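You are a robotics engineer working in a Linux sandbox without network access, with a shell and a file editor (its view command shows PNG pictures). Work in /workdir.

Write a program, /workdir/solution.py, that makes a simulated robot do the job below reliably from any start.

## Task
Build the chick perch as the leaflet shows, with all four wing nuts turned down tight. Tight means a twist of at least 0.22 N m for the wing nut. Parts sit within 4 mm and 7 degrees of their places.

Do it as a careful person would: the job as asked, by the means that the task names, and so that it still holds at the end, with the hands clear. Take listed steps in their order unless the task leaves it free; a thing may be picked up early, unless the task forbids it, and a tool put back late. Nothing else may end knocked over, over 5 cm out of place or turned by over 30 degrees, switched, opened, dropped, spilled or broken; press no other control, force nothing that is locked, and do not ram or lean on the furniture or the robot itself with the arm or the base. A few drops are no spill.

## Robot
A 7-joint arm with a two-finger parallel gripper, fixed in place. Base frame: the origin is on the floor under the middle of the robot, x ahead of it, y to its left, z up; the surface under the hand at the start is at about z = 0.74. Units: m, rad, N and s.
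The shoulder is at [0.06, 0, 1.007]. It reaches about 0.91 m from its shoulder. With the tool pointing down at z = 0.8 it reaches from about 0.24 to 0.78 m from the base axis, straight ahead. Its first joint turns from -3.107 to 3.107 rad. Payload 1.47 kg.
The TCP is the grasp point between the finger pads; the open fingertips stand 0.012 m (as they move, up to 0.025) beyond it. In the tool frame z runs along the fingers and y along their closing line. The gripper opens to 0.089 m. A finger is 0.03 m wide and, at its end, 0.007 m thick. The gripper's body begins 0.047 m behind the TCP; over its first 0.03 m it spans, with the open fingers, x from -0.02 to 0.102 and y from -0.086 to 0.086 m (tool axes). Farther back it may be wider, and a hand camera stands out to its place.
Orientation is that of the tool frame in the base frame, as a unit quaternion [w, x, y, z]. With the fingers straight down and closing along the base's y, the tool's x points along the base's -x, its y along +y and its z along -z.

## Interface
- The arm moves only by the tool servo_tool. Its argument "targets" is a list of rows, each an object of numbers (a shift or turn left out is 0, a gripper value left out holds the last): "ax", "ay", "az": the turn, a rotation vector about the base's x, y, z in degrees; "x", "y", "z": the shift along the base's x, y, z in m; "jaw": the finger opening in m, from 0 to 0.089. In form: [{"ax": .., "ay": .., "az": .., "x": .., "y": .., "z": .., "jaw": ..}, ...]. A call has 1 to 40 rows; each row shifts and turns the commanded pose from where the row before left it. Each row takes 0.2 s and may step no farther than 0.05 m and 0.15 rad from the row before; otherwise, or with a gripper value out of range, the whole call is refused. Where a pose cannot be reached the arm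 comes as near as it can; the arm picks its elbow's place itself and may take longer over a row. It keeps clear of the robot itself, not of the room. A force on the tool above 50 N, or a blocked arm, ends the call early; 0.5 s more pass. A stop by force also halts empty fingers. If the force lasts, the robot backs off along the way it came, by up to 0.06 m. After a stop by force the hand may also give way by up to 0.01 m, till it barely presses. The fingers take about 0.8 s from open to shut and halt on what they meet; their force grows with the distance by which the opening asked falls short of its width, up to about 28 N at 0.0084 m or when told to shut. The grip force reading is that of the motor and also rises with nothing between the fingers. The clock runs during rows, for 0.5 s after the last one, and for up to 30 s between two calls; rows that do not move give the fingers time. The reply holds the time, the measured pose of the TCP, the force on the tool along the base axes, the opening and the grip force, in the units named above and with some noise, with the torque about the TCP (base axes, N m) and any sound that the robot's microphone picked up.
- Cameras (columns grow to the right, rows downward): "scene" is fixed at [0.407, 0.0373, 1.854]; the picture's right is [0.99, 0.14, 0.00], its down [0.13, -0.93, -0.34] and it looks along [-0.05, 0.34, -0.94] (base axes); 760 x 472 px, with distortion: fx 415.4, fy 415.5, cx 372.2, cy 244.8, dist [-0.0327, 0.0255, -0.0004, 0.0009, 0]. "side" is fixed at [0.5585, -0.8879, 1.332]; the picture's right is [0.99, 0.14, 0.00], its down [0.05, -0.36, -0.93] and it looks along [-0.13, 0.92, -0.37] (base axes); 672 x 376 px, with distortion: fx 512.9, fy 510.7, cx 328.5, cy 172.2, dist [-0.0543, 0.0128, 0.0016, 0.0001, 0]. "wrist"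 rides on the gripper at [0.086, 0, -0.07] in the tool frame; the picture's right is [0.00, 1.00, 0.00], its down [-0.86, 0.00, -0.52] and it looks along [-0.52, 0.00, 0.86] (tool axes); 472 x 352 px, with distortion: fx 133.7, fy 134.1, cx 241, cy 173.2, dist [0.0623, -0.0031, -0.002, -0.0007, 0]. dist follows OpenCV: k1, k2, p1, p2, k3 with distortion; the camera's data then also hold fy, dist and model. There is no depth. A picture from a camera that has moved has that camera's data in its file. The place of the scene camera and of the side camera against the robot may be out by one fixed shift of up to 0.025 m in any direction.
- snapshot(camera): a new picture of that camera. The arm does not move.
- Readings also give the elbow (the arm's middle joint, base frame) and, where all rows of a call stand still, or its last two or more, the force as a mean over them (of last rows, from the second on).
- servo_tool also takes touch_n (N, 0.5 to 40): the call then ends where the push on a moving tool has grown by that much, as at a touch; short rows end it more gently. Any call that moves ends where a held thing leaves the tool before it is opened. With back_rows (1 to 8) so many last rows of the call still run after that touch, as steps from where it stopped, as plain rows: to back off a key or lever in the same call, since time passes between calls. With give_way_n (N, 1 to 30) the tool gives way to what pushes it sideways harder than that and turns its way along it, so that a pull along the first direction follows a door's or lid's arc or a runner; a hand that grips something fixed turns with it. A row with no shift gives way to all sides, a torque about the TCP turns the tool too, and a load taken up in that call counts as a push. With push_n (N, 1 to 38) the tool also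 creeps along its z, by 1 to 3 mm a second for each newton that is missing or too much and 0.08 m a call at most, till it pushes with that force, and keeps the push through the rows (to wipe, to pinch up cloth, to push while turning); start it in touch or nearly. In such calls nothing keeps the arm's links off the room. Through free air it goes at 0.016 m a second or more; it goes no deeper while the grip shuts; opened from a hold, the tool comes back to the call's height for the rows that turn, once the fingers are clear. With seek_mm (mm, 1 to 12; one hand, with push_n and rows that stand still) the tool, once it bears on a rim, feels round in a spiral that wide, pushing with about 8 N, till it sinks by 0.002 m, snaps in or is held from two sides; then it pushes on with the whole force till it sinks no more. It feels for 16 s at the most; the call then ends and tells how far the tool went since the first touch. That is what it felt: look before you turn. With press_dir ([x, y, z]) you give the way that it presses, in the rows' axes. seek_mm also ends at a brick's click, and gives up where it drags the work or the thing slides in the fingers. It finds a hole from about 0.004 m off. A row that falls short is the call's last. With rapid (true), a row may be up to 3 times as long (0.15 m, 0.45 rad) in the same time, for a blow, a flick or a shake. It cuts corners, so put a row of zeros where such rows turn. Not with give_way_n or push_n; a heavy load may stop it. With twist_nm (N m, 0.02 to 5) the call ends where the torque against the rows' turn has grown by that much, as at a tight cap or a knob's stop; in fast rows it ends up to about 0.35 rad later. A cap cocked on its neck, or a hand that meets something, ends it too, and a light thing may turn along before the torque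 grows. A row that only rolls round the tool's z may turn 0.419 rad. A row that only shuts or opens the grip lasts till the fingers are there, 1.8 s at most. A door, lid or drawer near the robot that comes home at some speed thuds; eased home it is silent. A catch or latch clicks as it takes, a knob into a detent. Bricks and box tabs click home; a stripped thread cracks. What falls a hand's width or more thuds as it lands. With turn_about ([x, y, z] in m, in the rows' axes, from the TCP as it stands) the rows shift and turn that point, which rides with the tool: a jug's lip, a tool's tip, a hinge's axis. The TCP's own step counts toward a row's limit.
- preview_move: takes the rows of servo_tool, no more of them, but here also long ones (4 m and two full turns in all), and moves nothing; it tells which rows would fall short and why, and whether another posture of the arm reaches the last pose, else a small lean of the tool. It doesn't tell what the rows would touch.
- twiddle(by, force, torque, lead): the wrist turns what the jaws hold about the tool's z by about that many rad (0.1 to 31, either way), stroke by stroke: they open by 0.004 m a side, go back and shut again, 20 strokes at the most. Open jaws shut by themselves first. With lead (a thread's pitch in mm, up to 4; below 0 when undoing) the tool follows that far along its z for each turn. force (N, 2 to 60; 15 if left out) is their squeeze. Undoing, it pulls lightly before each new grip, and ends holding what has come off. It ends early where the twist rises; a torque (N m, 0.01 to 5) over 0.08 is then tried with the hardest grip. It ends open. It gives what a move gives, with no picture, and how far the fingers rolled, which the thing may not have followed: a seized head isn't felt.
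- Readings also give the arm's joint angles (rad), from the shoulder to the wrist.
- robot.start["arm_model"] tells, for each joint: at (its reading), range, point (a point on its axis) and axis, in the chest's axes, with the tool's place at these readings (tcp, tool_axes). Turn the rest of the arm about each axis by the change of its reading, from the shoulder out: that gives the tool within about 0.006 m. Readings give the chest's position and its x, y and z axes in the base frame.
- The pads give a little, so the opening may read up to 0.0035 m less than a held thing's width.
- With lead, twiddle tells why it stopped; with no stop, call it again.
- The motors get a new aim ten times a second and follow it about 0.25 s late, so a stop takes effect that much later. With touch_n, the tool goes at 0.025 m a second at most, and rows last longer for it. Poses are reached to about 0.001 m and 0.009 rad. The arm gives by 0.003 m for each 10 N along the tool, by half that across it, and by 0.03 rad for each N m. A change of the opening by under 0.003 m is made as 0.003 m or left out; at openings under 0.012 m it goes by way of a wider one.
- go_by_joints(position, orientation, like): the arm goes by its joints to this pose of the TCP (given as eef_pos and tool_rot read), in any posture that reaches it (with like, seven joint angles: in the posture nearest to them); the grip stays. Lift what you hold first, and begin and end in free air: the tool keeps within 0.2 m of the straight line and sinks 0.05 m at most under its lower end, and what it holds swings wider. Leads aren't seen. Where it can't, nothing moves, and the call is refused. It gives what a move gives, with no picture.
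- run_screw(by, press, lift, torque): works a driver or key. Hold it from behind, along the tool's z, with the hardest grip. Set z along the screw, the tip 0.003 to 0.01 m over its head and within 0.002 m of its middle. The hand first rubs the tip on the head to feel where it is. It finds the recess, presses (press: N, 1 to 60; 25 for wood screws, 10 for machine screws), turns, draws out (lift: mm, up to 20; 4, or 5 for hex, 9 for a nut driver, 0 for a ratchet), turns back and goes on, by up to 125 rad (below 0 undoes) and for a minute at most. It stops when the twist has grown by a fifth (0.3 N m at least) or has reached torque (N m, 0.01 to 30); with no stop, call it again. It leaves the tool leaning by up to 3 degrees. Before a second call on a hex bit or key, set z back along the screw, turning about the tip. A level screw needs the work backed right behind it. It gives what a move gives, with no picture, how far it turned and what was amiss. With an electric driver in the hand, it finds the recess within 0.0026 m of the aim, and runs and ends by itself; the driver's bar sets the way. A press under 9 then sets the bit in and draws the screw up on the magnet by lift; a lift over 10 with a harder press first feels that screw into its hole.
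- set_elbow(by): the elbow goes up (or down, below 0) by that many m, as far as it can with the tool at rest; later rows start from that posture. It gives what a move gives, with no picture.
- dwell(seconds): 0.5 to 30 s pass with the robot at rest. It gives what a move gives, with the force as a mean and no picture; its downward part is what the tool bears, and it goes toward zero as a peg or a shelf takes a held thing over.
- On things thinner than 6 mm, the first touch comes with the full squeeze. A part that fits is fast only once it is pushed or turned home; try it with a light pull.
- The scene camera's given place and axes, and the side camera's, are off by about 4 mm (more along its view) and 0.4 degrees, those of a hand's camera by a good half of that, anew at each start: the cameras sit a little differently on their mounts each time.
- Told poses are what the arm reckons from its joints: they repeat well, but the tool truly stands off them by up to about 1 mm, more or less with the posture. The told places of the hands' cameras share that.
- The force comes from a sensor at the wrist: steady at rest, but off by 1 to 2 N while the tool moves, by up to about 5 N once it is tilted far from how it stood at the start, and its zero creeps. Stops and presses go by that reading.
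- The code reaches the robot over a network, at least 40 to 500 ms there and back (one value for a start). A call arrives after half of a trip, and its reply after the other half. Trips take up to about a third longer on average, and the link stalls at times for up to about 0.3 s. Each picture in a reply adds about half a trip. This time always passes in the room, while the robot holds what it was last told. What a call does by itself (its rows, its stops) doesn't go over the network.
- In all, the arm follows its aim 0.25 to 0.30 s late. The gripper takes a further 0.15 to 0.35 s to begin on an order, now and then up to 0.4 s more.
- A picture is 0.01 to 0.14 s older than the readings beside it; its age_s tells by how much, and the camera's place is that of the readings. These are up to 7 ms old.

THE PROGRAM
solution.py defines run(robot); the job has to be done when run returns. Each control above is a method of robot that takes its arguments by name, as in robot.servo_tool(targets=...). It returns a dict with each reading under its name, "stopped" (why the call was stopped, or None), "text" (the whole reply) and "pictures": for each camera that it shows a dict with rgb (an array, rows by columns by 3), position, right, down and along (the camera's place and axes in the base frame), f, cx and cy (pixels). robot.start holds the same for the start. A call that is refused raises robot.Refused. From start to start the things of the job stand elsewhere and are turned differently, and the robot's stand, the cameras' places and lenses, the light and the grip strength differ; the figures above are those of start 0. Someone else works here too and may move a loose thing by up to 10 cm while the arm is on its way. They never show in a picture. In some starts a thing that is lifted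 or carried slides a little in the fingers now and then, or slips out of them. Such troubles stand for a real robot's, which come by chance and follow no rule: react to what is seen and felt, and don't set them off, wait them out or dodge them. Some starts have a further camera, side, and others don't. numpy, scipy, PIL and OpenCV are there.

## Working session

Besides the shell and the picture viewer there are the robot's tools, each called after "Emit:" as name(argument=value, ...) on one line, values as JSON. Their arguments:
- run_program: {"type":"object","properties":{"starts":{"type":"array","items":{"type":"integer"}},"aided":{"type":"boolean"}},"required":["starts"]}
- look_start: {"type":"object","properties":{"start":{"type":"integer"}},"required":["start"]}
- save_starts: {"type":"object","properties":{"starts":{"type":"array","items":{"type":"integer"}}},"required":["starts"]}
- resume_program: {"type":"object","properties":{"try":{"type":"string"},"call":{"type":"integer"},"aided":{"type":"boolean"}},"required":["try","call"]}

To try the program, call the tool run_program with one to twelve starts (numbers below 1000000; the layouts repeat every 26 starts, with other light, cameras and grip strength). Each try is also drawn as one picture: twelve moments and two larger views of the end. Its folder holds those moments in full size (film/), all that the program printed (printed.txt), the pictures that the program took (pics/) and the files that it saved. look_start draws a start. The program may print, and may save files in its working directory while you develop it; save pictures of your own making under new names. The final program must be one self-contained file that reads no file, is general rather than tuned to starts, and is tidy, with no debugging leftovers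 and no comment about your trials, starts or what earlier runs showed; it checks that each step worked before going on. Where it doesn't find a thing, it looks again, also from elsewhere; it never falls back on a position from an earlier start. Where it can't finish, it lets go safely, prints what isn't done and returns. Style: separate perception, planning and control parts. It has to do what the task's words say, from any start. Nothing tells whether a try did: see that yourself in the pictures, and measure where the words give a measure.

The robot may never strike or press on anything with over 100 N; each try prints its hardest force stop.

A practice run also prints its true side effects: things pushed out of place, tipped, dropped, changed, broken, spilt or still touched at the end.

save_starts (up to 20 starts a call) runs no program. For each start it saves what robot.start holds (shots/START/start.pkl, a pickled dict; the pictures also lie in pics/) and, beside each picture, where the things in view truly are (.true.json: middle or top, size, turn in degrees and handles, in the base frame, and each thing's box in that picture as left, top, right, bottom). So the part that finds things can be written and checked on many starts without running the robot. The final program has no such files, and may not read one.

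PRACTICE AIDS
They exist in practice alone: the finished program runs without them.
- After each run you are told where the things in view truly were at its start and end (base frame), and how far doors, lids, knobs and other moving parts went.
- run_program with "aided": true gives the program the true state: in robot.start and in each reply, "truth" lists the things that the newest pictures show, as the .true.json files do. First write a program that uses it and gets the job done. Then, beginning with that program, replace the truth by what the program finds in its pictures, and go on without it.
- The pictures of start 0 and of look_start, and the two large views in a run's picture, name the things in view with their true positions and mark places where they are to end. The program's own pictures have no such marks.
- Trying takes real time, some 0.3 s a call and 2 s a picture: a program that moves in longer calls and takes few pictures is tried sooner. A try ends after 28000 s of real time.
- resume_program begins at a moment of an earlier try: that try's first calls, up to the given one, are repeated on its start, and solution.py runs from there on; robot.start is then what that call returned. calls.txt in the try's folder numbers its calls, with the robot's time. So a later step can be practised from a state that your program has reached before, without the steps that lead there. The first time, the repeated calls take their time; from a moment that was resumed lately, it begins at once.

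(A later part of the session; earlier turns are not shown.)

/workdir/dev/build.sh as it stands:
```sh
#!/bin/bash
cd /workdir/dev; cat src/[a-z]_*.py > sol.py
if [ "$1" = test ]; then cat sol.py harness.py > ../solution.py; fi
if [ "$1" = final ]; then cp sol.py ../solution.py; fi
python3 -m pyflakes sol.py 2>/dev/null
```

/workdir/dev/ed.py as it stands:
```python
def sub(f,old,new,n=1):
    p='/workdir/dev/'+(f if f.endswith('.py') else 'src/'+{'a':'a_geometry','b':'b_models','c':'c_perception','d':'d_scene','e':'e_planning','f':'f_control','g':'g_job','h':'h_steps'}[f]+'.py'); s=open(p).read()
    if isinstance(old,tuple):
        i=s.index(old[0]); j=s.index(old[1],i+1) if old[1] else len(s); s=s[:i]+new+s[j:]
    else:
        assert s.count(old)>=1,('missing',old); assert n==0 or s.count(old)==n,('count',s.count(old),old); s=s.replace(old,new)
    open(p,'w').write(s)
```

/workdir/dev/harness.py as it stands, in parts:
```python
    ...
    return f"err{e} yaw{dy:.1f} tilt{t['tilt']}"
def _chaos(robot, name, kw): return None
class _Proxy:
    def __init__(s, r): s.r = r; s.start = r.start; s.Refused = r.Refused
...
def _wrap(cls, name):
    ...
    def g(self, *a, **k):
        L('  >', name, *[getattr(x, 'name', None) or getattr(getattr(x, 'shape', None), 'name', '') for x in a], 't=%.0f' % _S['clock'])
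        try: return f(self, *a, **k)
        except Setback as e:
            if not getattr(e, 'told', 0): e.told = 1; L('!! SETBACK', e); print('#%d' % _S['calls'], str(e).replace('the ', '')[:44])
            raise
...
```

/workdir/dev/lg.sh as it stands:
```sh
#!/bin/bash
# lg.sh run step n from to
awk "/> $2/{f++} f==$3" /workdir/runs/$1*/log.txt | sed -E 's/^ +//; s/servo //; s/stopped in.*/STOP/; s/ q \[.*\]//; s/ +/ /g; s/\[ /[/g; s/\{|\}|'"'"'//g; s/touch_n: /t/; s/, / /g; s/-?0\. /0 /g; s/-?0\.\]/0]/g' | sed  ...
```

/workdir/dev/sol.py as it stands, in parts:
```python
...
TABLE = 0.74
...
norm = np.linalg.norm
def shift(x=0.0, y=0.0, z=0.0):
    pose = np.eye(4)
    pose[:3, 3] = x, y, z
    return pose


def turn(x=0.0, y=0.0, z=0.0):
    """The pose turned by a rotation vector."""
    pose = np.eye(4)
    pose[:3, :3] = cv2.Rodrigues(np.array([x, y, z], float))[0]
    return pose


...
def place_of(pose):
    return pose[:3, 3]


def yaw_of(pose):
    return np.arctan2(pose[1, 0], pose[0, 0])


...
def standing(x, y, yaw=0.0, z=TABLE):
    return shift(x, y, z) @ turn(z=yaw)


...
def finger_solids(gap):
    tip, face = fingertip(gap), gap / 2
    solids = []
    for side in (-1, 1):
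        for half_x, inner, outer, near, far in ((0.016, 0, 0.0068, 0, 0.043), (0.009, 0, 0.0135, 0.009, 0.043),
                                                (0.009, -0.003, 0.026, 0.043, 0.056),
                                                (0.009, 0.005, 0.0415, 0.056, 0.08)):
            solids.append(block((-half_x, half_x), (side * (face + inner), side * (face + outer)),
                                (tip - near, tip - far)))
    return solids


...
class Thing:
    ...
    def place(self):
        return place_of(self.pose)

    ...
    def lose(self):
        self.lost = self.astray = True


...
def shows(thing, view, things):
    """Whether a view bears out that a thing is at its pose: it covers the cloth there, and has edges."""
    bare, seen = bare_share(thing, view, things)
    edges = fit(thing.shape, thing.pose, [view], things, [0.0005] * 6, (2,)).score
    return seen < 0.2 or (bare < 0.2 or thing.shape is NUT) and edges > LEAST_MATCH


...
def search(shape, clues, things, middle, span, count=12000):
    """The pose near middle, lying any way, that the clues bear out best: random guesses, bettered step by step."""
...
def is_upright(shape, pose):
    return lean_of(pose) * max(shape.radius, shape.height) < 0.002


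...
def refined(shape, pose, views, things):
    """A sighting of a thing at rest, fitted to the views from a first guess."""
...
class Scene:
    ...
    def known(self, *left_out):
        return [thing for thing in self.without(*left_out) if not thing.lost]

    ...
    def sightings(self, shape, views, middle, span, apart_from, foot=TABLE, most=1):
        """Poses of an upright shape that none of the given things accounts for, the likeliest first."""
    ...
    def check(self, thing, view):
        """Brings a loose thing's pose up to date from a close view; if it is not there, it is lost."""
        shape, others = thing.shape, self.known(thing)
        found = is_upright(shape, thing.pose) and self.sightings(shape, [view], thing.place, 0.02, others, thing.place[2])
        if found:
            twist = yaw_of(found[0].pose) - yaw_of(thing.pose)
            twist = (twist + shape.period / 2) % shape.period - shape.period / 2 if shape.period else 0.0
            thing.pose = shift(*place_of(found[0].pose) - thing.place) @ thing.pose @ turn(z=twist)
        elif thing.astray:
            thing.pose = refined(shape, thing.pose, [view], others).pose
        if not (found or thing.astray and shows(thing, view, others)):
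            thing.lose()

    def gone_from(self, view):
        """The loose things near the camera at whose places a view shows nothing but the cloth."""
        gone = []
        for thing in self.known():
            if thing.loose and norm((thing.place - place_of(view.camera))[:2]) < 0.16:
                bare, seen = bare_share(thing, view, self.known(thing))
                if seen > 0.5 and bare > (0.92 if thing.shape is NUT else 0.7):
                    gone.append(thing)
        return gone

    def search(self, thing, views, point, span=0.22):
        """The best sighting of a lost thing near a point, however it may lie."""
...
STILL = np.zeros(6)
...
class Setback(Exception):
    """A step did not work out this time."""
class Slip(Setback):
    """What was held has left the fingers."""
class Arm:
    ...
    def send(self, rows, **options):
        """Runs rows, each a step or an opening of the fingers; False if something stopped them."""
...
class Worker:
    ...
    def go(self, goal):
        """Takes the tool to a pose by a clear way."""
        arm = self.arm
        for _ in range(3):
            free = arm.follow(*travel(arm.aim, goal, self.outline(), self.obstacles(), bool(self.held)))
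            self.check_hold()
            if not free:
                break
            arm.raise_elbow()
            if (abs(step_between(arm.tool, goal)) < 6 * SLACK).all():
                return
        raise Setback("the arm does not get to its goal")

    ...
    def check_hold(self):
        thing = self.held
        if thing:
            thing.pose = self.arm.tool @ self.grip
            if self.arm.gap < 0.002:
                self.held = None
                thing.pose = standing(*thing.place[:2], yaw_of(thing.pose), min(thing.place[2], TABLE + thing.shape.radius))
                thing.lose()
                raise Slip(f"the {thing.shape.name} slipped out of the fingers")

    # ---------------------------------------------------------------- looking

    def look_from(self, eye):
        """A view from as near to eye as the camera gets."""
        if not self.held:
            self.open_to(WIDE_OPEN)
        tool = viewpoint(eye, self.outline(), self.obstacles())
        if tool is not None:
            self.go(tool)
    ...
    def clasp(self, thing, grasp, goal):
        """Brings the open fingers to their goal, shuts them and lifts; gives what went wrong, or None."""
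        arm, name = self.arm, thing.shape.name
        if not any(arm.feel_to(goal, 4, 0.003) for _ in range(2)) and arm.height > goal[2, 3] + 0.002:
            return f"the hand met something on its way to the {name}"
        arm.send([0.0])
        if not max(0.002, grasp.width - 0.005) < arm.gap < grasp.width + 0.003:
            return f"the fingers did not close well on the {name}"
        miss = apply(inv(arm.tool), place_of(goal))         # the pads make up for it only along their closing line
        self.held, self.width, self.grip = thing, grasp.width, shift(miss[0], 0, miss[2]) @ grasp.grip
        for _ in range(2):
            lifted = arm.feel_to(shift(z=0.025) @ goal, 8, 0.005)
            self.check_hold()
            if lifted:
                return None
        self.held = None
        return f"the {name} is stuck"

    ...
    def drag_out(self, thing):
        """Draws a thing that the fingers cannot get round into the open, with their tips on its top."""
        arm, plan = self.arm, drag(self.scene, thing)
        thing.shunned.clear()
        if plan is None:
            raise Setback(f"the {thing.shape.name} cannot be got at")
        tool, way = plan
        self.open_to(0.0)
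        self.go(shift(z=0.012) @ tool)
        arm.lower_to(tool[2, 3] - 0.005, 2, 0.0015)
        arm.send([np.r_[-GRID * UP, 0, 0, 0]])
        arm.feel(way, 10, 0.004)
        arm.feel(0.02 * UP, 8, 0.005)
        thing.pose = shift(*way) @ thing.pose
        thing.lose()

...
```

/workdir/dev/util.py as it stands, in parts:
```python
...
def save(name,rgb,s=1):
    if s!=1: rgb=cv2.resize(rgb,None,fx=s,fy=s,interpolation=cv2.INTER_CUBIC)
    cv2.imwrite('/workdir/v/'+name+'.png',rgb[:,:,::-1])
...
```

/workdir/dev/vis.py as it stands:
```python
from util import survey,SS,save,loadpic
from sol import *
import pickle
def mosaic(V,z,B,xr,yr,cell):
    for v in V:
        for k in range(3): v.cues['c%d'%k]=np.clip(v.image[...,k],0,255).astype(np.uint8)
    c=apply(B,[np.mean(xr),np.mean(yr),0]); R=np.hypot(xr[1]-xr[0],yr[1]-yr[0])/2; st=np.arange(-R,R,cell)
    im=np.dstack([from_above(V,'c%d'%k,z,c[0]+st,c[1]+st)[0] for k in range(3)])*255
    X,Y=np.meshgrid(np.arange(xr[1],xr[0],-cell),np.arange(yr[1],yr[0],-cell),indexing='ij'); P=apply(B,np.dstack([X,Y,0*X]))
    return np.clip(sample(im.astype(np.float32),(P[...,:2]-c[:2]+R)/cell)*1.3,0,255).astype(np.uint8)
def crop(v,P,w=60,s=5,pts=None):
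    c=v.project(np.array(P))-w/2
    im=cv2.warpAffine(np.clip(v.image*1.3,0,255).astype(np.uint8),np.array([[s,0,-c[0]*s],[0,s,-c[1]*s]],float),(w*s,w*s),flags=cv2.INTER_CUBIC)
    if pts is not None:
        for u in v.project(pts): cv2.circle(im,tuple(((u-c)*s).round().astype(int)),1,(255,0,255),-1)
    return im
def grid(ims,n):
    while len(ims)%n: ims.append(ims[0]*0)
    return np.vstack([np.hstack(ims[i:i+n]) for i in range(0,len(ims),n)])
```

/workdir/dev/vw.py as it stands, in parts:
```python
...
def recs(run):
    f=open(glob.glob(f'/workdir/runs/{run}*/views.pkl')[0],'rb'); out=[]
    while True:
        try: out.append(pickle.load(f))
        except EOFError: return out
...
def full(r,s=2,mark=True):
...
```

View /workdir/v/a.png

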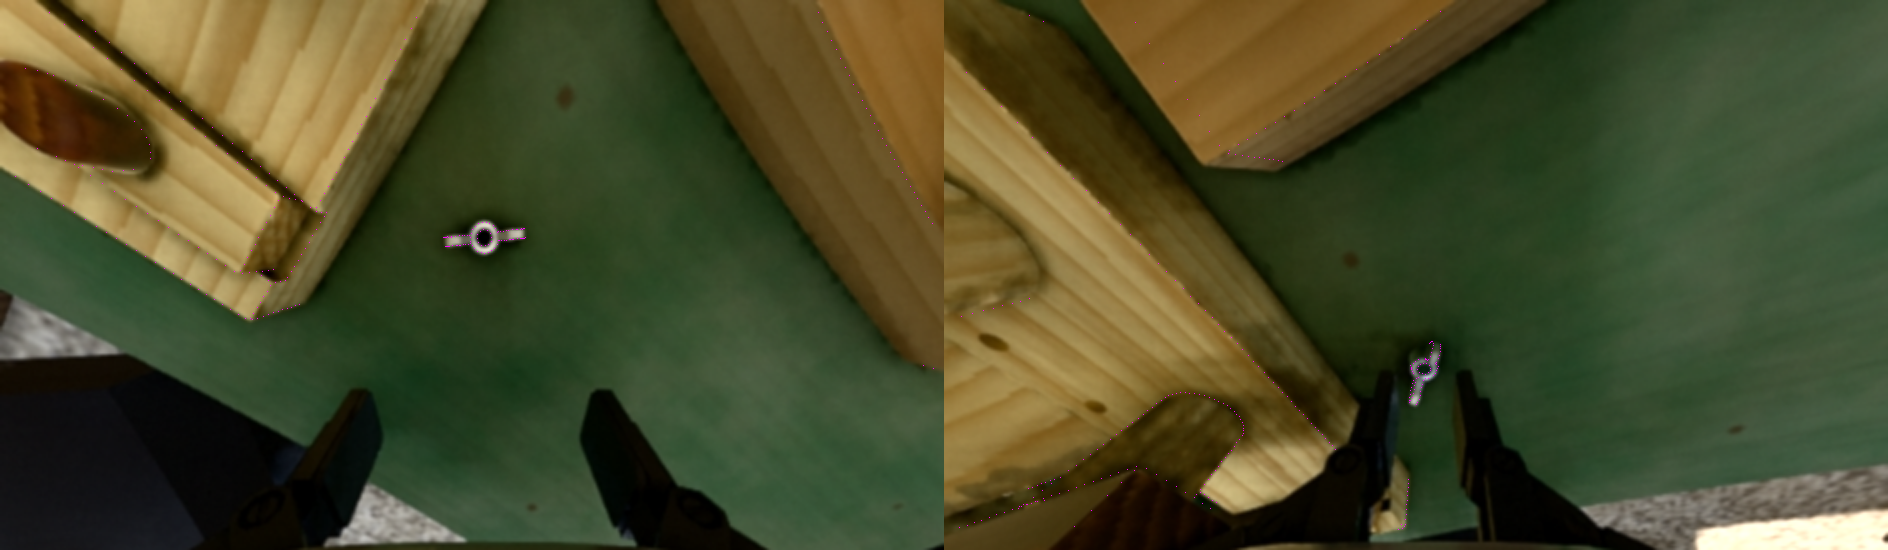

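```bash
cd /workdir/dev; ./lg.sh 026_start143 plug 2 12 80; echo; ./lg.sh 026_start157 plug 2 16 34;  grep -h -A8 "> locate peg" ../runs/02[3-6]*/log.txt | grep -E "fit peg 1|spot" | awk '{printf "%s ", ($1=="fit"? $5 : "|")}'
```

```text
#550 1 [0 0 0 0] [0.028] -> [578.9 -351.2 889. ] F [0.38 0.57 -0.17] T [-0.07 0.06 -0.03] g 0.0281 
#551 14 [35.3 -24.2 -6.2 32.9] -> [614.7 -375.6 882.3] F [0.28 0.61 -0.31] T [-0.11 0.05 0.01] g 0.0281 
view 144 #552
fit mirror 2 score 0.72 moved [-0.2 0 -0.1] [0 0 0] err[-0.7 -0.7 -0.3] yaw0.1 tilt0
fit mirror 1 score 0.57 moved [-0.1 0 0 ] [0 0 0] err[-0.8 -0.7 -0.4] yaw0.1 tilt0
#553 2 [-0.2 0 0 0 ] -> [614.7 -375.6 882.4] F [0.3 0.6 -0.2] T [-0.09 0.04 0.01] g 0.0281 
#554 11 [0 0 -32.9 0 ] t4 -> [614.4 -375.6 849.2] F [0.4 0.5 -0.4] T [-0.08 0.06 0.01] g 0.0281 
#555 1 [0 0 0 0] [0.0] -> [614.4 -375.5 849.1] F [0.35 0.55 -0.29] T [-0.08 0.05 0.01] g 0.0119 
#556 6 [0 0 25. 0] t8 -> [614. -375.4 875. ] F [0.1 0.4 -0.9] T [-0.07 0.02 0.02] g 0.0119 
> present stained rail t=1256
#557 27 [-13.2 472.4 134.1 -90.2] -> [600.7 97.6 1007.9] F [0.09 0.74 -0.99] T [-0.07 0.0 0.01] g 0.0119 
view 145 #558
fit mirror 1 score 0.40 moved [0.1 0.1 0.8] [0 -0.6 0 ] err[-0.2 1. -0.7] yaw0.0 tilt1
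fit base 1 score 0.84 moved [0.2 0.1 -0.3] [0 0 -0.1] 
fit stained rail 1 score 0.87 moved [-0.3 -0.9 0 ] [0 0 0] err[-0.7 -1.7 -0.2] yaw-0.1 tilt0
#559 7 [-0.6 -49.8 -29.1 -0.1] -> [600.2 47.4 979.4] F [0.38 0.64 -0.66] T [-0.11 0.06 0.02] g 0.0119 
view 146 #560
fit mirror 1 score 0.88 moved [0 0.2 -0.6] [0 -0.4 0 ] err[-0.8 0.6 -0.8] yaw-0.2 tilt1
fit base 2 score 0.90 moved [-0.2 0.1 0.1] [0 0 0] 
fit stained rail 2 score 0.88 moved [0 0.1 0 ] [0 0 0.1] err[-0.7 -1.7 -0.1] yaw-0.0 tilt0
> work_in t=1264
#561 2 [0.1 0.2 0 0 ] -> [600.3 47.5 979.1] F [0.4 0.5 -0.7] T [-0.1 0.06 0.01] g 0.0119 
#562 13 [0 0 -25.8 0 ] t4 -> [600.5 47.6 972.6] F [0.3 0.6 0.1] T [-0.11 -0.02 0.02] g 0.0119 STOP
#563 19 [0 0 -18.4 0 ] t6 -> [600.7 47.6 972.6] F [0.3 0.5 0.0] T [-0.1 -0.04 0.02] g 0.0119 STOP
#564 6 [-1. 0 3. 0] -> [599.2 47.6 975.7] F [0.07 0.48 -0.47] T [-0.09 0.0 0.01] g 0.0119 
#565 11 [0 0 -21.5 0 ] t4 -> [599.4 47.6 972.5] F [0.1 0.7 0.3] T [-0.11 0.02 0.01] g 0.0119 STOP
#566 6 [1. 1. 3. 0] -> [600.6 48.3 975.3] F [0.09 0.62 -0.68] T [-0.1 0.01 0.01] g 0.0119 
#567 11 [0 0 -21.3 0 ] t4 -> [600.6 48.5 972.6] F [0.1 0.6 0.2] T [-0.1 -0.02 0.02] g 0.0119 STOP
#568 6 [1. -1. 3. 0] -> [601.1 47.5 975.4] F [-0.01 0.79 -0.6] T [-0.12 0.01 0.01] g 0.0119 
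#569 11 [0 0 -21.4 0 ] t4 -> [601.2 47.5 972.6] F [0.1 0.6 0.4] T [-0.11 0.01 0.02] g 0.0119 STOP
#570 6 [-1. -1. 3. 0] -> [601.1 46.1 975.5] F [0.08 0.76 -0.55] T [-0.14 0.01 0.02] g 0.0119 
#571 11 [0 0 -21.4 0 ] t4 -> [600.9 46.5 972.8] F [0.1 0.6 0.3] T [-0.11 0.0 0.01] g 0.0119 STOP
#572 6 [-1. 0 3. 0] -> [599.6 46.4 975.7] F [0.06 0.51 -0.62] T [-0.07 0.0 0.0] g 0.0119 
#573 11 [0 0 -21.6 0 ] t4 -> [600.1 46.5 972.8] F [0.1 0.5 0.1] T [-0.09 0.0 0.02] g 0.0119 STOP
#574 6 [0 2.1 3. 0 ] -> [599.7 48.7 975.5] F [0.07 0.52 -0.52] T [-0.09 0.01 0.01] g 0.0119 
#575 11 [0 0 -21.6 0 ] t4 -> [599.8 48.6 972.5] F [0.1 0.5 0.3] T [-0.1 0.0 0.01] g 0.0119 STOP
#576 6 [2.1 0 3. 0 ] -> [601.6 48.3 975.4] F [0.09 0.57 -0.53] T [-0.1 0.03 0.01] g 0.0119 
#577 11 [0 0 -21.3 0 ] t4 -> [601.5 48.2 972.7] F [0.0 0.5 0.2] T [-0.08 -0.03 0.01] g 0.0119 STOP
#578 6 [0 -2.1 3. 0 ] -> [601.8 46.1 975.4] F [0.13 0.61 -0.68] T [-0.08 0.04 0.01] g 0.0119 
#579 11 [0 0 -21.5 0 ] t4 -> [601.8 46.3 972.7] F [0.3 0.9 0.0] T [-0.14 0.0 0.01] g 0.0119 STOP
#580 6 [-3.1 1. 3. 0 ] -> [598.4 47.4 975.5] F [0.0 0.7 -0.61] T [-0.09 0.01 0.03] g 0.0119 
#581 11 [0 0 -21.5 0 ] t4 -> [598.3 47.4 972.7] F [0.3 0.6 0.2] T [-0.09 0.02 0.01] g 0.0119 STOP
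#582 6 [2.1 2.1 3. 0 ] -> [601. 49.3 975.5] F [0.09 0.6 -0.75] T [-0.08 0.02 0.02] g 0.0119 
#583 11 [0 0 -21.5 0 ] t4 -> [600.9 50.2 956.2] F [0.1 1.7 0.6] T [0.02 0.03 0.01] g 0.0119 STOP
> let_go t=1304
#584 1 [0 0 0 0] [0.022900000000000004] -> [600.8 50 956.1] F [0.12 0.81 0.01] T [-0.1 0.03 0.01] g 0.0229 
#585 8 [-0.1 0 37.8 0 ] t5 -> [600.4 49.8 993.2] F [0.3 0.4 -0.3] T [-0.07 0.05 0.0] g 0.0229 
> confirm mirror t=1308
view 147 #586
SEAT mirror score 0.86 at [600.4 48.6 912.9] lean 0 off [0.1 1.3 -0.5] 1 err[-0.6 -0.4 -0.1] yaw-0.2 tilt0
#587 24 [-162.1 -14.7 96.6 95.3] -> [438.9 35.3 1090.2] F [0.09 0.64 -0.18] T [-0.1 0.05 0.01] g 0.0229 

fit mirror 1 score 0.53 moved [-0.1 0 -0.1] [0 0 0] err[0.6 0 -0.9] yaw-0.0 tilt0
#562 2 [0.3 0 0 0.1] -> [565. -275.6 882.5] F [0.0 0.6 -0.1] T [-0.08 0.0 0.02] g 0.0275 
#563 12 [0 0 -33.1 0 ] t4 -> [565.4 -275.7 848.1] F [0.3 0.5 -0.2] T [-0.07 0.03 0.03] g 0.0275 
#564 1 [0 0 0 0] [0.0] -> [565.5 -275.8 848.3] F [0.23 0.38 -0.09] T [-0.08 0.03 0.02] g 0.0119 
#565 6 [0 0.2 25.1 0 ] t8 -> [565. -275. 873.7] F [0.3 0.3 -0.5] T [-0.04 0.04 0.02] g 0.0119 
> present stained rail t=1246
#566 28 [-15.1 474.5 134. -90.5] -> [550.1 199.6 1007.6] F [0.2 0.66 -0.77] T [-0.07 0.03 0.02] g 0.0119 
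view 136 #567
fit mirror 1 score 0.86 moved [0.2 0.1 1.6] [0 -1.5 0 ] err[0 1.3 0.1] yaw-0.7 tilt0
fit base 1 score 0.91 moved [0.3 -0.7 -0.1] [0 0 0] 
fit stained rail 1 score 0.85 moved [-0.6 -0.2 0 ] [0 0 0] err[0.2 -0.7 -0.4] yaw-0.4 tilt0
#568 7 [-0.3 -49.9 -29.7 0 ] -> [550.1 149.5 977.6] F [0.38 0.38 -0.87] T [-0.05 0.05 0.02] g 0.0119 
view 137 #569
fit mirror 1 score 0.92 moved [0.1 0 -0.2] [0 -0.3 0 ] err[0.2 1.5 -0.1] yaw-0.5 tilt1
fit base 2 score 0.92 moved [-0.2 0.5 -0.1] [0 0 0.1] 
fit stained rail 2 score 0.88 moved [-0.3 0.2 0 ] [0 0 -0.1] err[0.1 0.1 -0.6] yaw-0.4 tilt0
> work_in t=1254
#570 2 [0 0.7 0 0 ] -> [550.3 149.7 977.5] F [0.4 0.0 -0.8] T [0.0 0.05 0.02] g 0.0119 
#571 2 [0 0.3 0 0 ] -> [550.5 150.7 977.2] F [0.2 0.2 -0.7] T [-0.03 0.02 0.03] g 0.0119 
0.80 | 0.84 | 0.74 | 0.59 | 0.94 | 0.41 0.28 | 0.38 | 0.27 0.22 | 0.22 | 0.22 | 0.20 0.01 | 0.92 | 0.73 | 0.82 | 
```

```bash
cd /workdir/dev; python3 - <<'E'
import glob,re,collections
D=collections.defaultdict(list); M=collections.defaultdict(list)
for f in glob.glob('/workdir/runs/02[1-6]*/log.txt'):
    L=open(f).read().split('\n'); loc=0
    for i,l in enumerate(L):
        if l.startswith('  > '): loc=l.startswith('  > locate')
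        m=re.match(r'    spot (.*) \[(.*)\]',l)
        if m and loc and m.group(2):
            D[m.group(1)].append(float(m.group(2).split(',')[0]))
            k=re.search(r'score ([\d.]+)',L[i-1]); 
            if k: M[m.group(1)].append(float(k.group(1)))
for k in D: print(k,sorted(D[k])[:12],len(D[k]),'match',sorted(M[k])[:12])
E
```

```text
pale rail [0.87, 0.95, 0.99, 1.0] 4 match [1.0, 1.0, 1.0, 1.0]
peg [0.13, 0.14, 0.18, 0.23, 0.25, 0.45, 0.66, 0.73, 0.74, 0.8, 0.84, 0.91] 13 match [0.22, 0.22, 0.22, 0.28, 0.38, 0.59, 0.73, 0.74, 0.8, 0.82, 0.84, 0.92]
spacer [0.73, 0.75, 0.76, 0.78, 0.79, 0.79, 0.8, 0.8, 0.81, 0.81, 0.81, 0.82] 25 match [0.74, 0.75, 0.77, 0.78, 0.79, 0.81, 0.81, 0.81, 0.84, 0.84, 0.85, 0.86]
stained rail [0.58, 0.82, 0.82, 0.84, 0.91, 0.94, 0.96, 0.96] 8 match [0.94, 0.94, 0.94, 0.96, 0.96, 0.96, 0.97, 0.99]
wing nut [0.4, 0.43, 0.48, 0.5, 0.5, 0.51, 0.52, 0.53, 0.55, 0.56, 0.56, 0.57] 26 match [0.25, 0.83, 0.83, 0.84, 0.87, 0.87, 0.88, 0.88, 0.9, 0.9, 0.91, 0.91]
cup [0.46, 0.46, 0.89, 0.95] 4 match [0.48, 0.49, 0.91, 0.96]
mirror [0.93, 0.95, 0.98, 0.99] 4 match [0.96, 0.98, 0.99, 1.0]
```

```bash
cd /workdir/dev; cp -r src src_bak4; cat > e1.py <<'E'
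from ed import sub
sub('b','''                                                (0.009, 0.005, 0.0415, 0.056, 0.08)):''','''                                                (0.009, 0.005, 0.0415, 0.056, 0.08),
                                                (0.013, 0.005, 0.055 - 0.145 * gap, 0.061, 0.09)):''')
sub('g','''            if not free:
                break
''','''            if not free or norm(arm.force) > 7:
                break
''')
sub('g',('''        thing = self.held
        if thing:
            thing.pose = self.arm.tool @ self.grip''','''    # ---------------------------------------------------------------- looking'''),'''        """Raises a setback if what was held has left the fingers, or has turned over in them."""
        arm, thing = self.arm, self.held
        if thing is None:
            return
        thing.pose = arm.tool @ self.grip
        if arm.gap < self.width - 0.004:
            arm.send([STILL] * 3)
        if arm.gap < 0.002:
            self.held = None
            thing.pose = standing(*thing.place[:2], yaw_of(thing.pose), min(thing.place[2], TABLE + thing.shape.radius))
            thing.lose()
            raise Slip(f"the {thing.shape.name} slipped out of the fingers")
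        if abs(arm.gap - self.width) > 0.004:
            self.width, thing.astray = arm.gap, True
            raise Setback(f"the {thing.shape.name} has shifted in the fingers")

''')
sub('g','self.held, self.width, self.grip = thing, grasp.width, shift','self.held, self.width, self.grip = thing, arm.gap, shift')
sub('g','''        if plan is None:
            raise''','''        if plan is None:
            thing.lose()
            raise''')
sub('d','''        if found:
            twist''','''        if found := found and found[0].score > CLOSE_SCORE and found:
            twist''')
E
python3 e1.py; grep -n "self.width" src/*.py
```

```text
src/g_job.py:16:        self.held, self.grip, self.width = None, None, None
src/g_job.py:60:        if arm.gap < self.width - 0.004:
src/g_job.py:67:        if abs(arm.gap - self.width) > 0.004:
src/g_job.py:68:            self.width, thing.astray = arm.gap, True
src/g_job.py:204:        self.held, self.width, self.grip = thing, arm.gap, shift(miss[0], 0, miss[2]) @ grasp.grip
src/g_job.py:236:            if (seat := seating(self.grip, self.width, poses, self.obstacles())) is not None:
src/h_steps.py:26:        chosen = seating(self.grip, self.width, [owner.pose @ seat for seat in seats], self.obstacles())
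```

```bash
cd /workdir/dev; cat > e2.py <<'E'
from ed import sub
sub('d',('''        shape, others = thing.shape, self.known(thing)
        found = is_upright''','''    def gone_from'''),'''        shape, others = thing.shape, self.known(thing)
        if is_upright(shape, thing.pose):
            for pose, score in self.sightings(shape, [view], thing.place, 0.02, others, thing.place[2]):
                if score > CLOSE_SCORE:
                    twist = yaw_of(pose) - yaw_of(thing.pose)
                    twist = (twist + shape.period / 2) % shape.period - shape.period / 2 if shape.period else 0.0
                    thing.pose = shift(*place_of(pose) - thing.place) @ thing.pose @ turn(z=twist)
                    return
        if thing.astray:
            thing.pose = refined(shape, thing.pose, [view], others).pose
        if not (thing.astray and shows(thing, view, others)):
            thing.lose()

''')
sub('d','KIT = {','CLOSE_SCORE = 0.3                       # the least for a part that stands upright and is seen from close by\nKIT = {')
sub('harness.py','def _chaos(robot, name, kw): return None\n','''CHAOS = {}
_C = dict(rng=None, seen={}, plan=None)
def _chaos(robot, name, kw):
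    b = _S['b']
    if not CHAOS or name != 'servo_tool' or not b or not b.held or len(kw) > 1 or len(kw['targets']) < 9: return None
    if _C['rng'] is None:
        _C['rng'] = np.random.default_rng(int(np.asarray(robot.start['pictures']['wrist']['rgb'], int).sum()))
        _C['plan'] = {k: set(_C['rng'].permutation(n)[:m]) for k, (n, m) in CHAOS.items()}
    nm = b.held.shape.name; seen = _C['seen'].setdefault(nm, [])
    if b.held in seen or _S.get('in') != 'present': return None
    seen.append(b.held)
    if len(seen) - 1 not in _C['plan'].get(nm, ()): return None
    rows = kw['targets']; k = int(_C['rng'].integers(1, len(rows) - 4))
    L('!! CHAOS', nm, k, len(rows)); print('drop', nm)
    rows = [dict(r) for r in rows[:k + 3]]; rows[k]['jaw'] = min(0.089, b.arm.gap + 0.03)
    robot.servo_tool(targets=rows); r = dict(robot.servo_tool(targets=[{'jaw': 0.0}])); r['stopped'] = 'chaos'; _S['calls'] += 1
    return r
''')
sub('harness.py',"        try: return f(self, *a, **k)\n","        _S['in'] = name\n        try: return f(self, *a, **k)\n")
E
python3 e2.py; sed -i "s/^CHAOS = .*/CHAOS = {'peg': (2, 1), 'spacer': (6, 1), 'wing nut': (4, 1), 'cup': (1, 1), 'mirror': (1, 1), 'stained rail': (2, 1)}/" harness.py; ./build.sh test; python3 -c "import sol"
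```

```text
(no output)
```

Emit:
run_program(starts=[160,161,162,163], aided=true)

```text
start 160: the program ran to its end; ended at 3956 s after 2089 calls; force stops 0; side effects: none; picture: runs/027_start160/film.png
truly, at the start (base frame, m): pale rail middle [0.497, 0.333, 0.749], turned -5.0 degrees; stained rail middle [0.489, 0.433, 0.749], turned -6.0 degrees; stained rail middle [0.512, 0.57, 0.749], turned -159.0 degrees; round spacer middle [0.344, -0.082, 0.762], turned 173.0 degrees; round spacer middle [0.557, -0.149, 0.762], turned -94.0 degrees; round spacer middle [0.405, -0.215, 0.762], turned 51.0 degrees; round spacer middle [0.337, 0.126, 0.762], turned 108.0 degrees; round spacer middle [0.819, -0.253, 0.762], turned -88.0 degrees; round spacer middle [0.435, -0.105, 0.762], turned 177.0 degrees; wooden peg middle [0.466, -0.291, 0.767], turned -1.0 degrees; wooden peg middle [0.679, 0.079, 0.767], turned -67.0 degrees; treat cup middle [0.615, -0.25, 0.784], turned -90.0 degrees; small mirror middle [0.615, -0.325, 0.806], turned 0.0 degrees; wing nut middle [0.491, -0.178, 0.75], turned -61.0 degrees; wing nut middle [0.401, -0.321, 0.75], turned 142.0 degrees; wing nut middle [0.683, -0.285, 0.75], turned 25.0 degrees
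truly, at the end (base frame, m): pale rail middle [0.432, 0.099, 0.779], turned 91.0 degrees; stained rail middle [0.518, 0.101, 0.832], turned 92.0 degrees; stained rail middle [0.603, 0.102, 0.877], turned 91.0 degrees; round spacer middle [0.606, -0.023, 0.8], turned -163.0 degrees; round spacer middle [0.599, 0.227, 0.8], turned -40.0 degrees; round spacer middle [0.521, -0.025, 0.8], turned 51.0 degrees; round spacer middle [0.514, 0.226, 0.8], turned 94.0 degrees; round spacer middle [0.6, 0.227, 0.845], turned -42.0 degrees; round spacer middle [0.606, -0.022, 0.845], turned -122.0 degrees; wooden peg middle [0.435, -0.026, 0.779], turned 31.0 degrees; wooden peg middle [0.429, 0.224, 0.779], turned 124.0 degrees; treat cup middle [0.615, -0.25, 0.784], turned -90.0 degrees; small mirror middle [0.615, -0.325, 0.806], turned 0.0 degrees; wing nut middle [0.515, 0.225, 0.852], turned 141.0 degrees; wing nut middle [0.52, -0.025, 0.852], turned -58.0 degrees; wing nut middle [0.605, -0.023, 0.897], turned 128.0 degrees
drop peg
#131 peg slipped out of fingers
drop spacer
#267 spacer slipped out of fingers
drop stained rail
#348 stained rail slipped out of fingers
#352 stained rail is not at its place
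drop wing nut
#545 wing nut slipped out of fingers
#790 fingers did not close well on wing nut
#799 wing nut is no longer where it was
#1132 wing nut is no longer where it was
#1567 wing nut is no longer where it was
#1688 wing nut is no longer where it was
#1943 wing nut cannot be got at
#2084 wing nut is no longer where it was
Stopped: the wing nut is no longer where it was. Not done: turn the rear left wing nut down tight; put the cup in the front rail; put the mirror in the rear rail.
cpu 528 s, views 856, calls 2089

start 161: the program ran to its end; ended at 2371 s after 1054 calls; force stops 0; side effects: none; picture: runs/027_start161/film.png
truly, at the start (base frame, m): pale rail middle [0.435, 0.384, 0.749], turned -6.0 degrees; stained rail middle [0.46, 0.453, 0.749], turned 0.0 degrees; stained rail middle [0.46, 0.553, 0.749], turned 10.0 degrees; round spacer middle [0.415, -0.07, 0.762], turned 95.0 degrees; round spacer middle [0.409, -0.233, 0.762], turned -117.0 degrees; round spacer middle [0.655, -0.29, 0.762], turned -17.0 degrees; round spacer middle [0.665, -0.001, 0.762], turned 154.0 degrees; round spacer middle [0.294, -0.251, 0.762], turned 98.0 degrees; round spacer middle [0.429, -0.305, 0.762], turned -125.0 degrees; wooden peg middle [0.672, -0.159, 0.767], turned 111.0 degrees; wooden peg middle [0.519, -0.108, 0.767], turned -167.0 degrees; treat cup middle [0.565, -0.2, 0.784], turned -90.0 degrees; small mirror middle [0.565, -0.275, 0.806], turned 0.0 degrees; wing nut middle [0.587, -0.352, 0.75], turned -15.0 degrees; wing nut middle [0.277, 0.101, 0.75], turned 23.0 degrees; wing nut middle [0.328, -0.062, 0.75], turned -10.0 degrees
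truly, at the end (base frame, m): pale rail middle [0.378, 0.152, 0.779], turned 89.0 degrees; stained rail middle [0.547, 0.15, 0.877], turned 89.0 degrees; stained rail middle [0.462, 0.152, 0.832], turned 89.0 degrees; round spacer middle [0.461, 0.026, 0.8], turned 164.0 degrees; round spacer middle [0.464, 0.276, 0.8], turned -51.0 degrees; round spacer middle [0.545, 0.024, 0.845], turned -4.0 degrees; round spacer middle [0.546, 0.024, 0.8], turned 148.0 degrees; round spacer middle [0.549, 0.275, 0.8], turned 166.0 degrees; round spacer middle [0.549, 0.275, 0.845], turned -50.0 degrees; wooden peg middle [0.376, 0.026, 0.779], turned -72.0 degrees; wooden peg middle [0.379, 0.277, 0.779], turned -128.0 degrees; treat cup middle [0.565, -0.2, 0.784], turned -90.0 degrees; small mirror middle [0.565, -0.275, 0.806], turned 0.0 degrees; wing nut middle [0.463, 0.276, 0.852], turned 155.0 degrees; wing nut middle [0.461, 0.026, 0.852], turned 122.0 degrees; wing nut middle [0.445, 0.0, 0.785], turned 175.0 degrees
drop peg
#116 peg slipped out of fingers
drop spacer
#276 spacer slipped out of fingers
drop stained rail
#422 stained rail slipped out of fingers
drop wing nut
#766 wing nut slipped out of fingers
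#783 wing nut cannot be got at
#799 wing nut cannot be got at
#853 wing nut cannot be got at
#869 wing nut cannot be got at
#937 wing nut cannot be got at
#953 wing nut cannot be got at
#969 wing nut cannot be got at
#985 wing nut cannot be got at
#1001 wing nut cannot be got at
#1017 wing nut cannot be got at
#1033 wing nut cannot be got at
#1049 wing nut cannot be got at
Stopped: the wing nut cannot be got at. Not done: turn the rear left wing nut down tight; put the cup in the front rail; put the mirror in the rear rail.
cpu 250 s, views 330, calls 1054

start 162: the program ran to its end; ended at 2265 s after 961 calls; force stops 1, the hardest at 50 N; side effects: none; picture: runs/027_start162/film.png
truly, at the start (base frame, m): pale rail middle [0.483, 0.321, 0.749], turned -1.0 degrees; stained rail middle [0.514, 0.416, 0.749], turned -11.0 degrees; stained rail middle [0.519, 0.553, 0.749], turned -162.0 degrees; round spacer middle [0.422, -0.404, 0.762], turned 169.0 degrees; round spacer middle [0.291, 0.105, 0.762], turned 85.0 degrees; round spacer middle [0.32, -0.287, 0.762], turned 117.0 degrees; round spacer middle [0.343, -0.356, 0.762], turned 168.0 degrees; round spacer middle [0.714, 0.077, 0.762], turned -170.0 degrees; round spacer middle [0.353, -0.133, 0.762], turned -33.0 degrees; wooden peg middle [0.62, -0.086, 0.767], turned -138.0 degrees; wooden peg middle [0.546, -0.423, 0.767], turned -111.0 degrees; treat cup middle [0.565, -0.25, 0.784], turned -90.0 degrees; small mirror middle [0.565, -0.325, 0.806], turned 0.0 degrees; wing nut middle [0.367, -0.198, 0.75], turned -112.0 degrees; wing nut middle [0.436, -0.267, 0.75], turned 25.0 degrees; wing nut middle [0.291, -0.039, 0.75], turned 131.0 degrees
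truly, at the end (base frame, m): pale rail middle [0.367, 0.104, 0.779], turned 86.0 degrees; stained rail middle [0.452, 0.099, 0.832], turned 87.0 degrees; stained rail middle [0.536, 0.094, 0.877], turned -94.0 degrees; round spacer middle [0.545, 0.218, 0.8], turned -118.0 degrees; round spacer middle [0.46, 0.223, 0.8], turned 72.0 degrees; round spacer middle [0.529, -0.032, 0.8], turned 166.0 degrees; round spacer middle [0.529, -0.032, 0.845], turned -151.0 degrees; round spacer middle [0.545, 0.218, 0.845], turned 141.0 degrees; round spacer middle [0.444, -0.027, 0.8], turned -37.0 degrees; wooden peg middle [0.375, 0.229, 0.779], turned 23.0 degrees; wooden peg middle [0.359, -0.021, 0.779], turned -65.0 degrees; treat cup middle [0.565, -0.25, 0.784], turned -90.0 degrees; small mirror middle [0.565, -0.325, 0.806], turned 0.0 degrees; wing nut middle [0.46, 0.223, 0.852], turned 145.0 degrees; wing nut middle [0.515, 0.197, 0.785], turned -8.0 degrees; wing nut middle [0.528, -0.032, 0.897], turned -69.0 degrees
drop peg
#143 peg slipped out of fingers
#169 fingers did not close well on peg
#183 fingers did not close well on peg
#269 peg cannot be taken squarely
#277 arm does not get to its goal
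#372 base has moved
drop spacer
#446 spacer slipped out of fingers
#504 spacer is no longer where it was
drop stained rail
#634 stained rail slipped out of fingers
drop wing nut
#724 wing nut slipped out of fingers
#741 wing nut cannot be got at
#757 wing nut cannot be got at
#844 wing nut cannot be got at
#860 wing nut cannot be got at
#876 wing nut cannot be got at
#892 wing nut cannot be got at
#908 wing nut cannot be got at
#924 wing nut cannot be got at
#940 wing nut cannot be got at
#956 wing nut cannot be got at
Stopped: the wing nut cannot be got at. Not done: turn the rear left wing nut down tight; put the cup in the front rail; put the mirror in the rear rail.
cpu 188 s, views 255, calls 961

start 163: the program ran to its end; ended at 2330 s after 926 calls; force stops 0; side effects: none; picture: runs/027_start163/film.png
truly, at the start (base frame, m): pale rail middle [0.419, 0.439, 0.749], turned -1.0 degrees; stained rail middle [0.446, 0.51, 0.749], turned -3.0 degrees; stained rail middle [0.491, 0.583, 0.749], turned -179.0 degrees; round spacer middle [0.417, -0.012, 0.762], turned -172.0 degrees; round spacer middle [0.335, -0.163, 0.762], turned 15.0 degrees; round spacer middle [0.36, -0.093, 0.762], turned 147.0 degrees; round spacer middle [0.521, -0.01, 0.762], turned -30.0 degrees; round spacer middle [0.692, 0.146, 0.762], turned -14.0 degrees; round spacer middle [0.302, 0.089, 0.762], turned -107.0 degrees; wooden peg middle [0.788, -0.128, 0.767], turned -32.0 degrees; wooden peg middle [0.371, -0.301, 0.767], turned -175.0 degrees; treat cup middle [0.565, -0.15, 0.784], turned -90.0 degrees; small mirror middle [0.565, -0.225, 0.806], turned 0.0 degrees; wing nut middle [0.498, -0.176, 0.75], turned -77.0 degrees; wing nut middle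 [0.634, -0.145, 0.75], turned 14.0 degrees; wing nut middle [0.649, 0.086, 0.75], turned 163.0 degrees
truly, at the end (base frame, m): pale rail middle [0.38, 0.2, 0.779], turned 90.0 degrees; stained rail middle [0.465, 0.199, 0.832], turned 91.0 degrees; stained rail middle [0.545, 0.255, 0.812], turned 115.0 degrees; round spacer middle [0.464, 0.324, 0.8], turned -83.0 degrees; round spacer middle [0.549, 0.075, 0.8], turned 135.0 degrees; round spacer middle [0.55, 0.325, 0.8], turned -165.0 degrees; round spacer middle [0.551, 0.325, 0.846], turned -140.0 degrees; round spacer middle [0.549, 0.074, 0.845], turned 106.0 degrees; round spacer middle [0.465, 0.075, 0.8], turned -92.0 degrees; wooden peg middle [0.38, 0.325, 0.779], turned 155.0 degrees; wooden peg middle [0.38, 0.075, 0.779], turned -116.0 degrees; treat cup middle [0.565, -0.15, 0.784], turned -90.0 degrees; small mirror middle [0.565, -0.225, 0.806], turned 0.0 degrees; wing nut middle [0.498, -0.176, 0.75], turned -77.0 degrees; wing nut middle [0.634, -0.145, 0.75], turned 14.0 degrees; wing nut middle [0.649, 0.086, 0.75], turned 163.0 degrees
drop peg
#138 peg slipped out of fingers
drop spacer
#247 spacer slipped out of fingers
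#369 spacer is stuck
#414 hand met something on its way to spacer
drop stained rail
#471 stained rail slipped out of fingers
#727 arm does not get to its goal
#735 arm does not get to its goal
#743 arm does not get to its goal
#752 arm does not get to its goal
#761 arm does not get to its goal
#770 stained rail is no longer where it was
#921 stained rail is no longer where it was
Stopped: the stained rail is no longer where it was. Not done: put the rear stained rail on its bolts; turn the front right wing nut down tight; turn the front left wing nut down tight; turn the rear right wing nut down tight; turn the rear left wing nut down tight; put the cup in the front rail; put the mirror in the rear rail.
cpu 196 s, views 314, calls 926
```

```bash
cd /workdir/dev; cat > ev.sh <<'E'
#!/bin/bash
# ev.sh run fromcall tocall : events between calls
awk -v a=$2 -v b=$3 '/^      #/{n=substr($1,2)+0} n>=a&&n<=b&&(/SEARCH|!!|grasp cost|SEAT/||/  > (take|drag_out|set_down|let_go|hunt)/){print n":"$0}' /workdir/runs/$1*/log.txt | sed -E 's/ +/ /g; s/\[ /[/g; s/wing nut/nut/; s/score //; s/stained rail/rail/' | cut -c1-120
E
cat > cl.sh <<'E'
#!/bin/bash
# cl.sh run fromcall tocall : all lines between calls
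awk -v a=$2 -v b=$3 '/^      #/{n=substr($1,2)+0} n>=a&&n<=b' /workdir/runs/$1*/log.txt | sed -E 's/^ +//; s/servo //; s/stopped in.*/STOP/; s/ q \[.*\]//; s/ +/ /g; s/\[ /[/g; s/\{|\}|'"'"'//g; s/touch_n: /t/; s/, / /g; s/-?0\. /0 /g; s/-?0\.\]/0]/g; s/([0-9]\.[0-9]{4})[0-9]+/\1/g' | cut -c1-150
E
chmod +x ev.sh cl.sh; ./ev.sh 027_start160 530 830
```

```text
530: > let_go t=1155
534: grasp cost 0.2 open 32 lean 0
534: > take nut t=1162
542:!! CHAOS nut 10 22
545:!! SETBACK the nut slipped out of the fingers
549: > hunt nut t=1194
558: SEARCH nut 0.33 at [605.5 -24.9 902.7] lean 180 err[5.5 1.1 5.7] yaw-73.0 tilt0
568: SEARCH nut 0.30 at [432. 123.8 795.9] lean 115 notruth
579: SEARCH nut 0.29 at [305.2 288. 753.9] lean 148 notruth
589: SEARCH nut 0.16 at [451.5 -77.2 786.6] lean 42 notruth
600: SEARCH nut 0.17 at [426.4 89.5 803. ] lean 138 notruth
613: SEARCH nut 0.21 at [296.4 240.6 750.2] lean 180 notruth
623: SEARCH nut 0.16 at [417. 125.9 806. ] lean 72 notruth
636: SEARCH nut 0.10 at [415.9 -25.4 806.6] lean 180 notruth
646: SEARCH nut 0.10 at [793.4 184.1 842.5] lean 164 notruth
657: SEARCH nut 0.30 at [610.7 113.3 785.6] lean 134 notruth
667: SEARCH nut 0.07 at [1018.8 -322.9 750.2] lean 180 notruth
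677: SEARCH nut 0.28 at [475.7 263.2 788.4] lean 180 notruth
687: SEARCH nut 0.32 at [299.6 426.4 754.9] lean 158 notruth
698: SEARCH nut 0.08 at [570.7 -519. 751.1] lean 170 notruth
708: SEARCH nut 0.27 at [296.6 461.6 754.4] lean 55 notruth
719: SEARCH nut 0.29 at [298.2 591.5 761.4] lean 108 notruth
729: SEARCH nut 0.11 at [782.2 251.4 844.2] lean 164 notruth
739: SEARCH nut 0.24 at [611.3 129.2 785.9] lean 58 notruth
749: SEARCH nut 0.08 at [216.1 -245.6 750.2] lean 180 notruth
759: SEARCH nut 0.09 at [391.3 710.6 757.4] lean 140 notruth
769: SEARCH nut 0.29 at [293.6 594.6 750.1] lean 180 notruth
779: SEARCH nut 0.24 at [292.3 454.9 750.3] lean 180 notruth
781: grasp cost 2.4 open 54 lean 1
781: > take nut t=1630
790:!! SETBACK the fingers did not close well on the nut
795: grasp cost 2.6 open 54 lean 0
795: > take nut t=1660
798:!! SETBACK the nut is no longer where it was
803: > hunt nut t=1680
812: SEARCH nut 0.26 at [532.6 -25.8 857.3] lean 0 err[12.6 -0.8 5.3] yaw30.5 tilt0
823: SEARCH nut 0.22 at [533. -32.1 854.8] lean 180 err[13. -7.1 2.8] yaw-2.6 tilt0
```

```bash
cd /workdir/dev; ./cl.sh 027_start160 540 550; ls ../runs/027_start160/film; python3 - <<'E'
from vw import *
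R=recs('027_start160'); i=[k for k,r in enumerate(R) if r['call']>=548][0]; print(i)
save('a',grid([full(R[k],1.3) for k in range(i,i+6)],3))
E
```

```text
#540 9 [0 0 -25.1 0 ] t4 -> [495.2 -205.1 768. ] F [0.0 -0.5 0.0] T [0.09 0.0 0.01] g 0.0318 
#541 1 [0 0 0 0] [0.0] -> [495.2 -205.3 769. ] F [-0.08 -0.67 0.22] T [0.14 0.01 0.01] g 0.0161 
#542 5 [0 0 24.8 0 ] t8 -> [495.6 -204.7 792.9] F [-0.3 -1.0 0.1] T [0.17 -0.05 0.01] g 0.0161 
> present base t=1176
!! CHAOS wing nut 10 22
#544 22 [154.7 424.7 163.8 109.6] -> [624.3 4.7 951.5] F [0.1 -0.6 0.2] T [0.1 0.0 0.01] g 0.0 chaos 
#545 3 [0 0 0 0] -> [624.3 4.7 951.5] F [0.11 -0.56 0.21] T [0.09 0.05 0.02] g 0.0 
!! SETBACK the wing nut slipped out of the fingers
> recover t=1182
#546 10 [0 0 40 0] t6 -> [624.2 4.5 992.1] F [-0.5 -0.7 0.2] T [0.13 -0.07 0.01] g 0.0 
#547 28 [-184.8 -2.1 97.9 -124.6] -> [440.5 2.1 1089.6] F [-0.1 -0.65 0.3] T [0.11 -0.03 0.01] g 0.0 
#548 2 [0 0 0.4 0 ] [0.089] -> [440.6 2.1 1089.9] F [0.0 -0.7 0.2] T [0.12 -0.01 0.02] g 0.0889 
#549 go_by 0 [0 0 0 0] position: [0.4599 0.0022 1.09] orientation: [np.float64(6.1232e-17) np.float64(0.9999) np.float64(0.0027) np.float64(1.6892e-19
> screw_nut t=1194
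> fetch wing nut t=1194
> locate wing nut t=1194
> hunt wing nut t=1194
#550 18 [91.8 2. -196.3 0.4] -> [551.9 4.3 894.3] F [-0.14 -0.48 -0.08] T [0.06 -0.08 0.02] g 0.0889 
view 143 #551
00_0s.png
01_94s.png
02_171s.png
03_331s.png
04_665s.png
05_1034s.png
06_1279s.png
07_1767s.png
08_2416s.png
09_3130s.png
10_3473s.png
11_3956s.png
143
```

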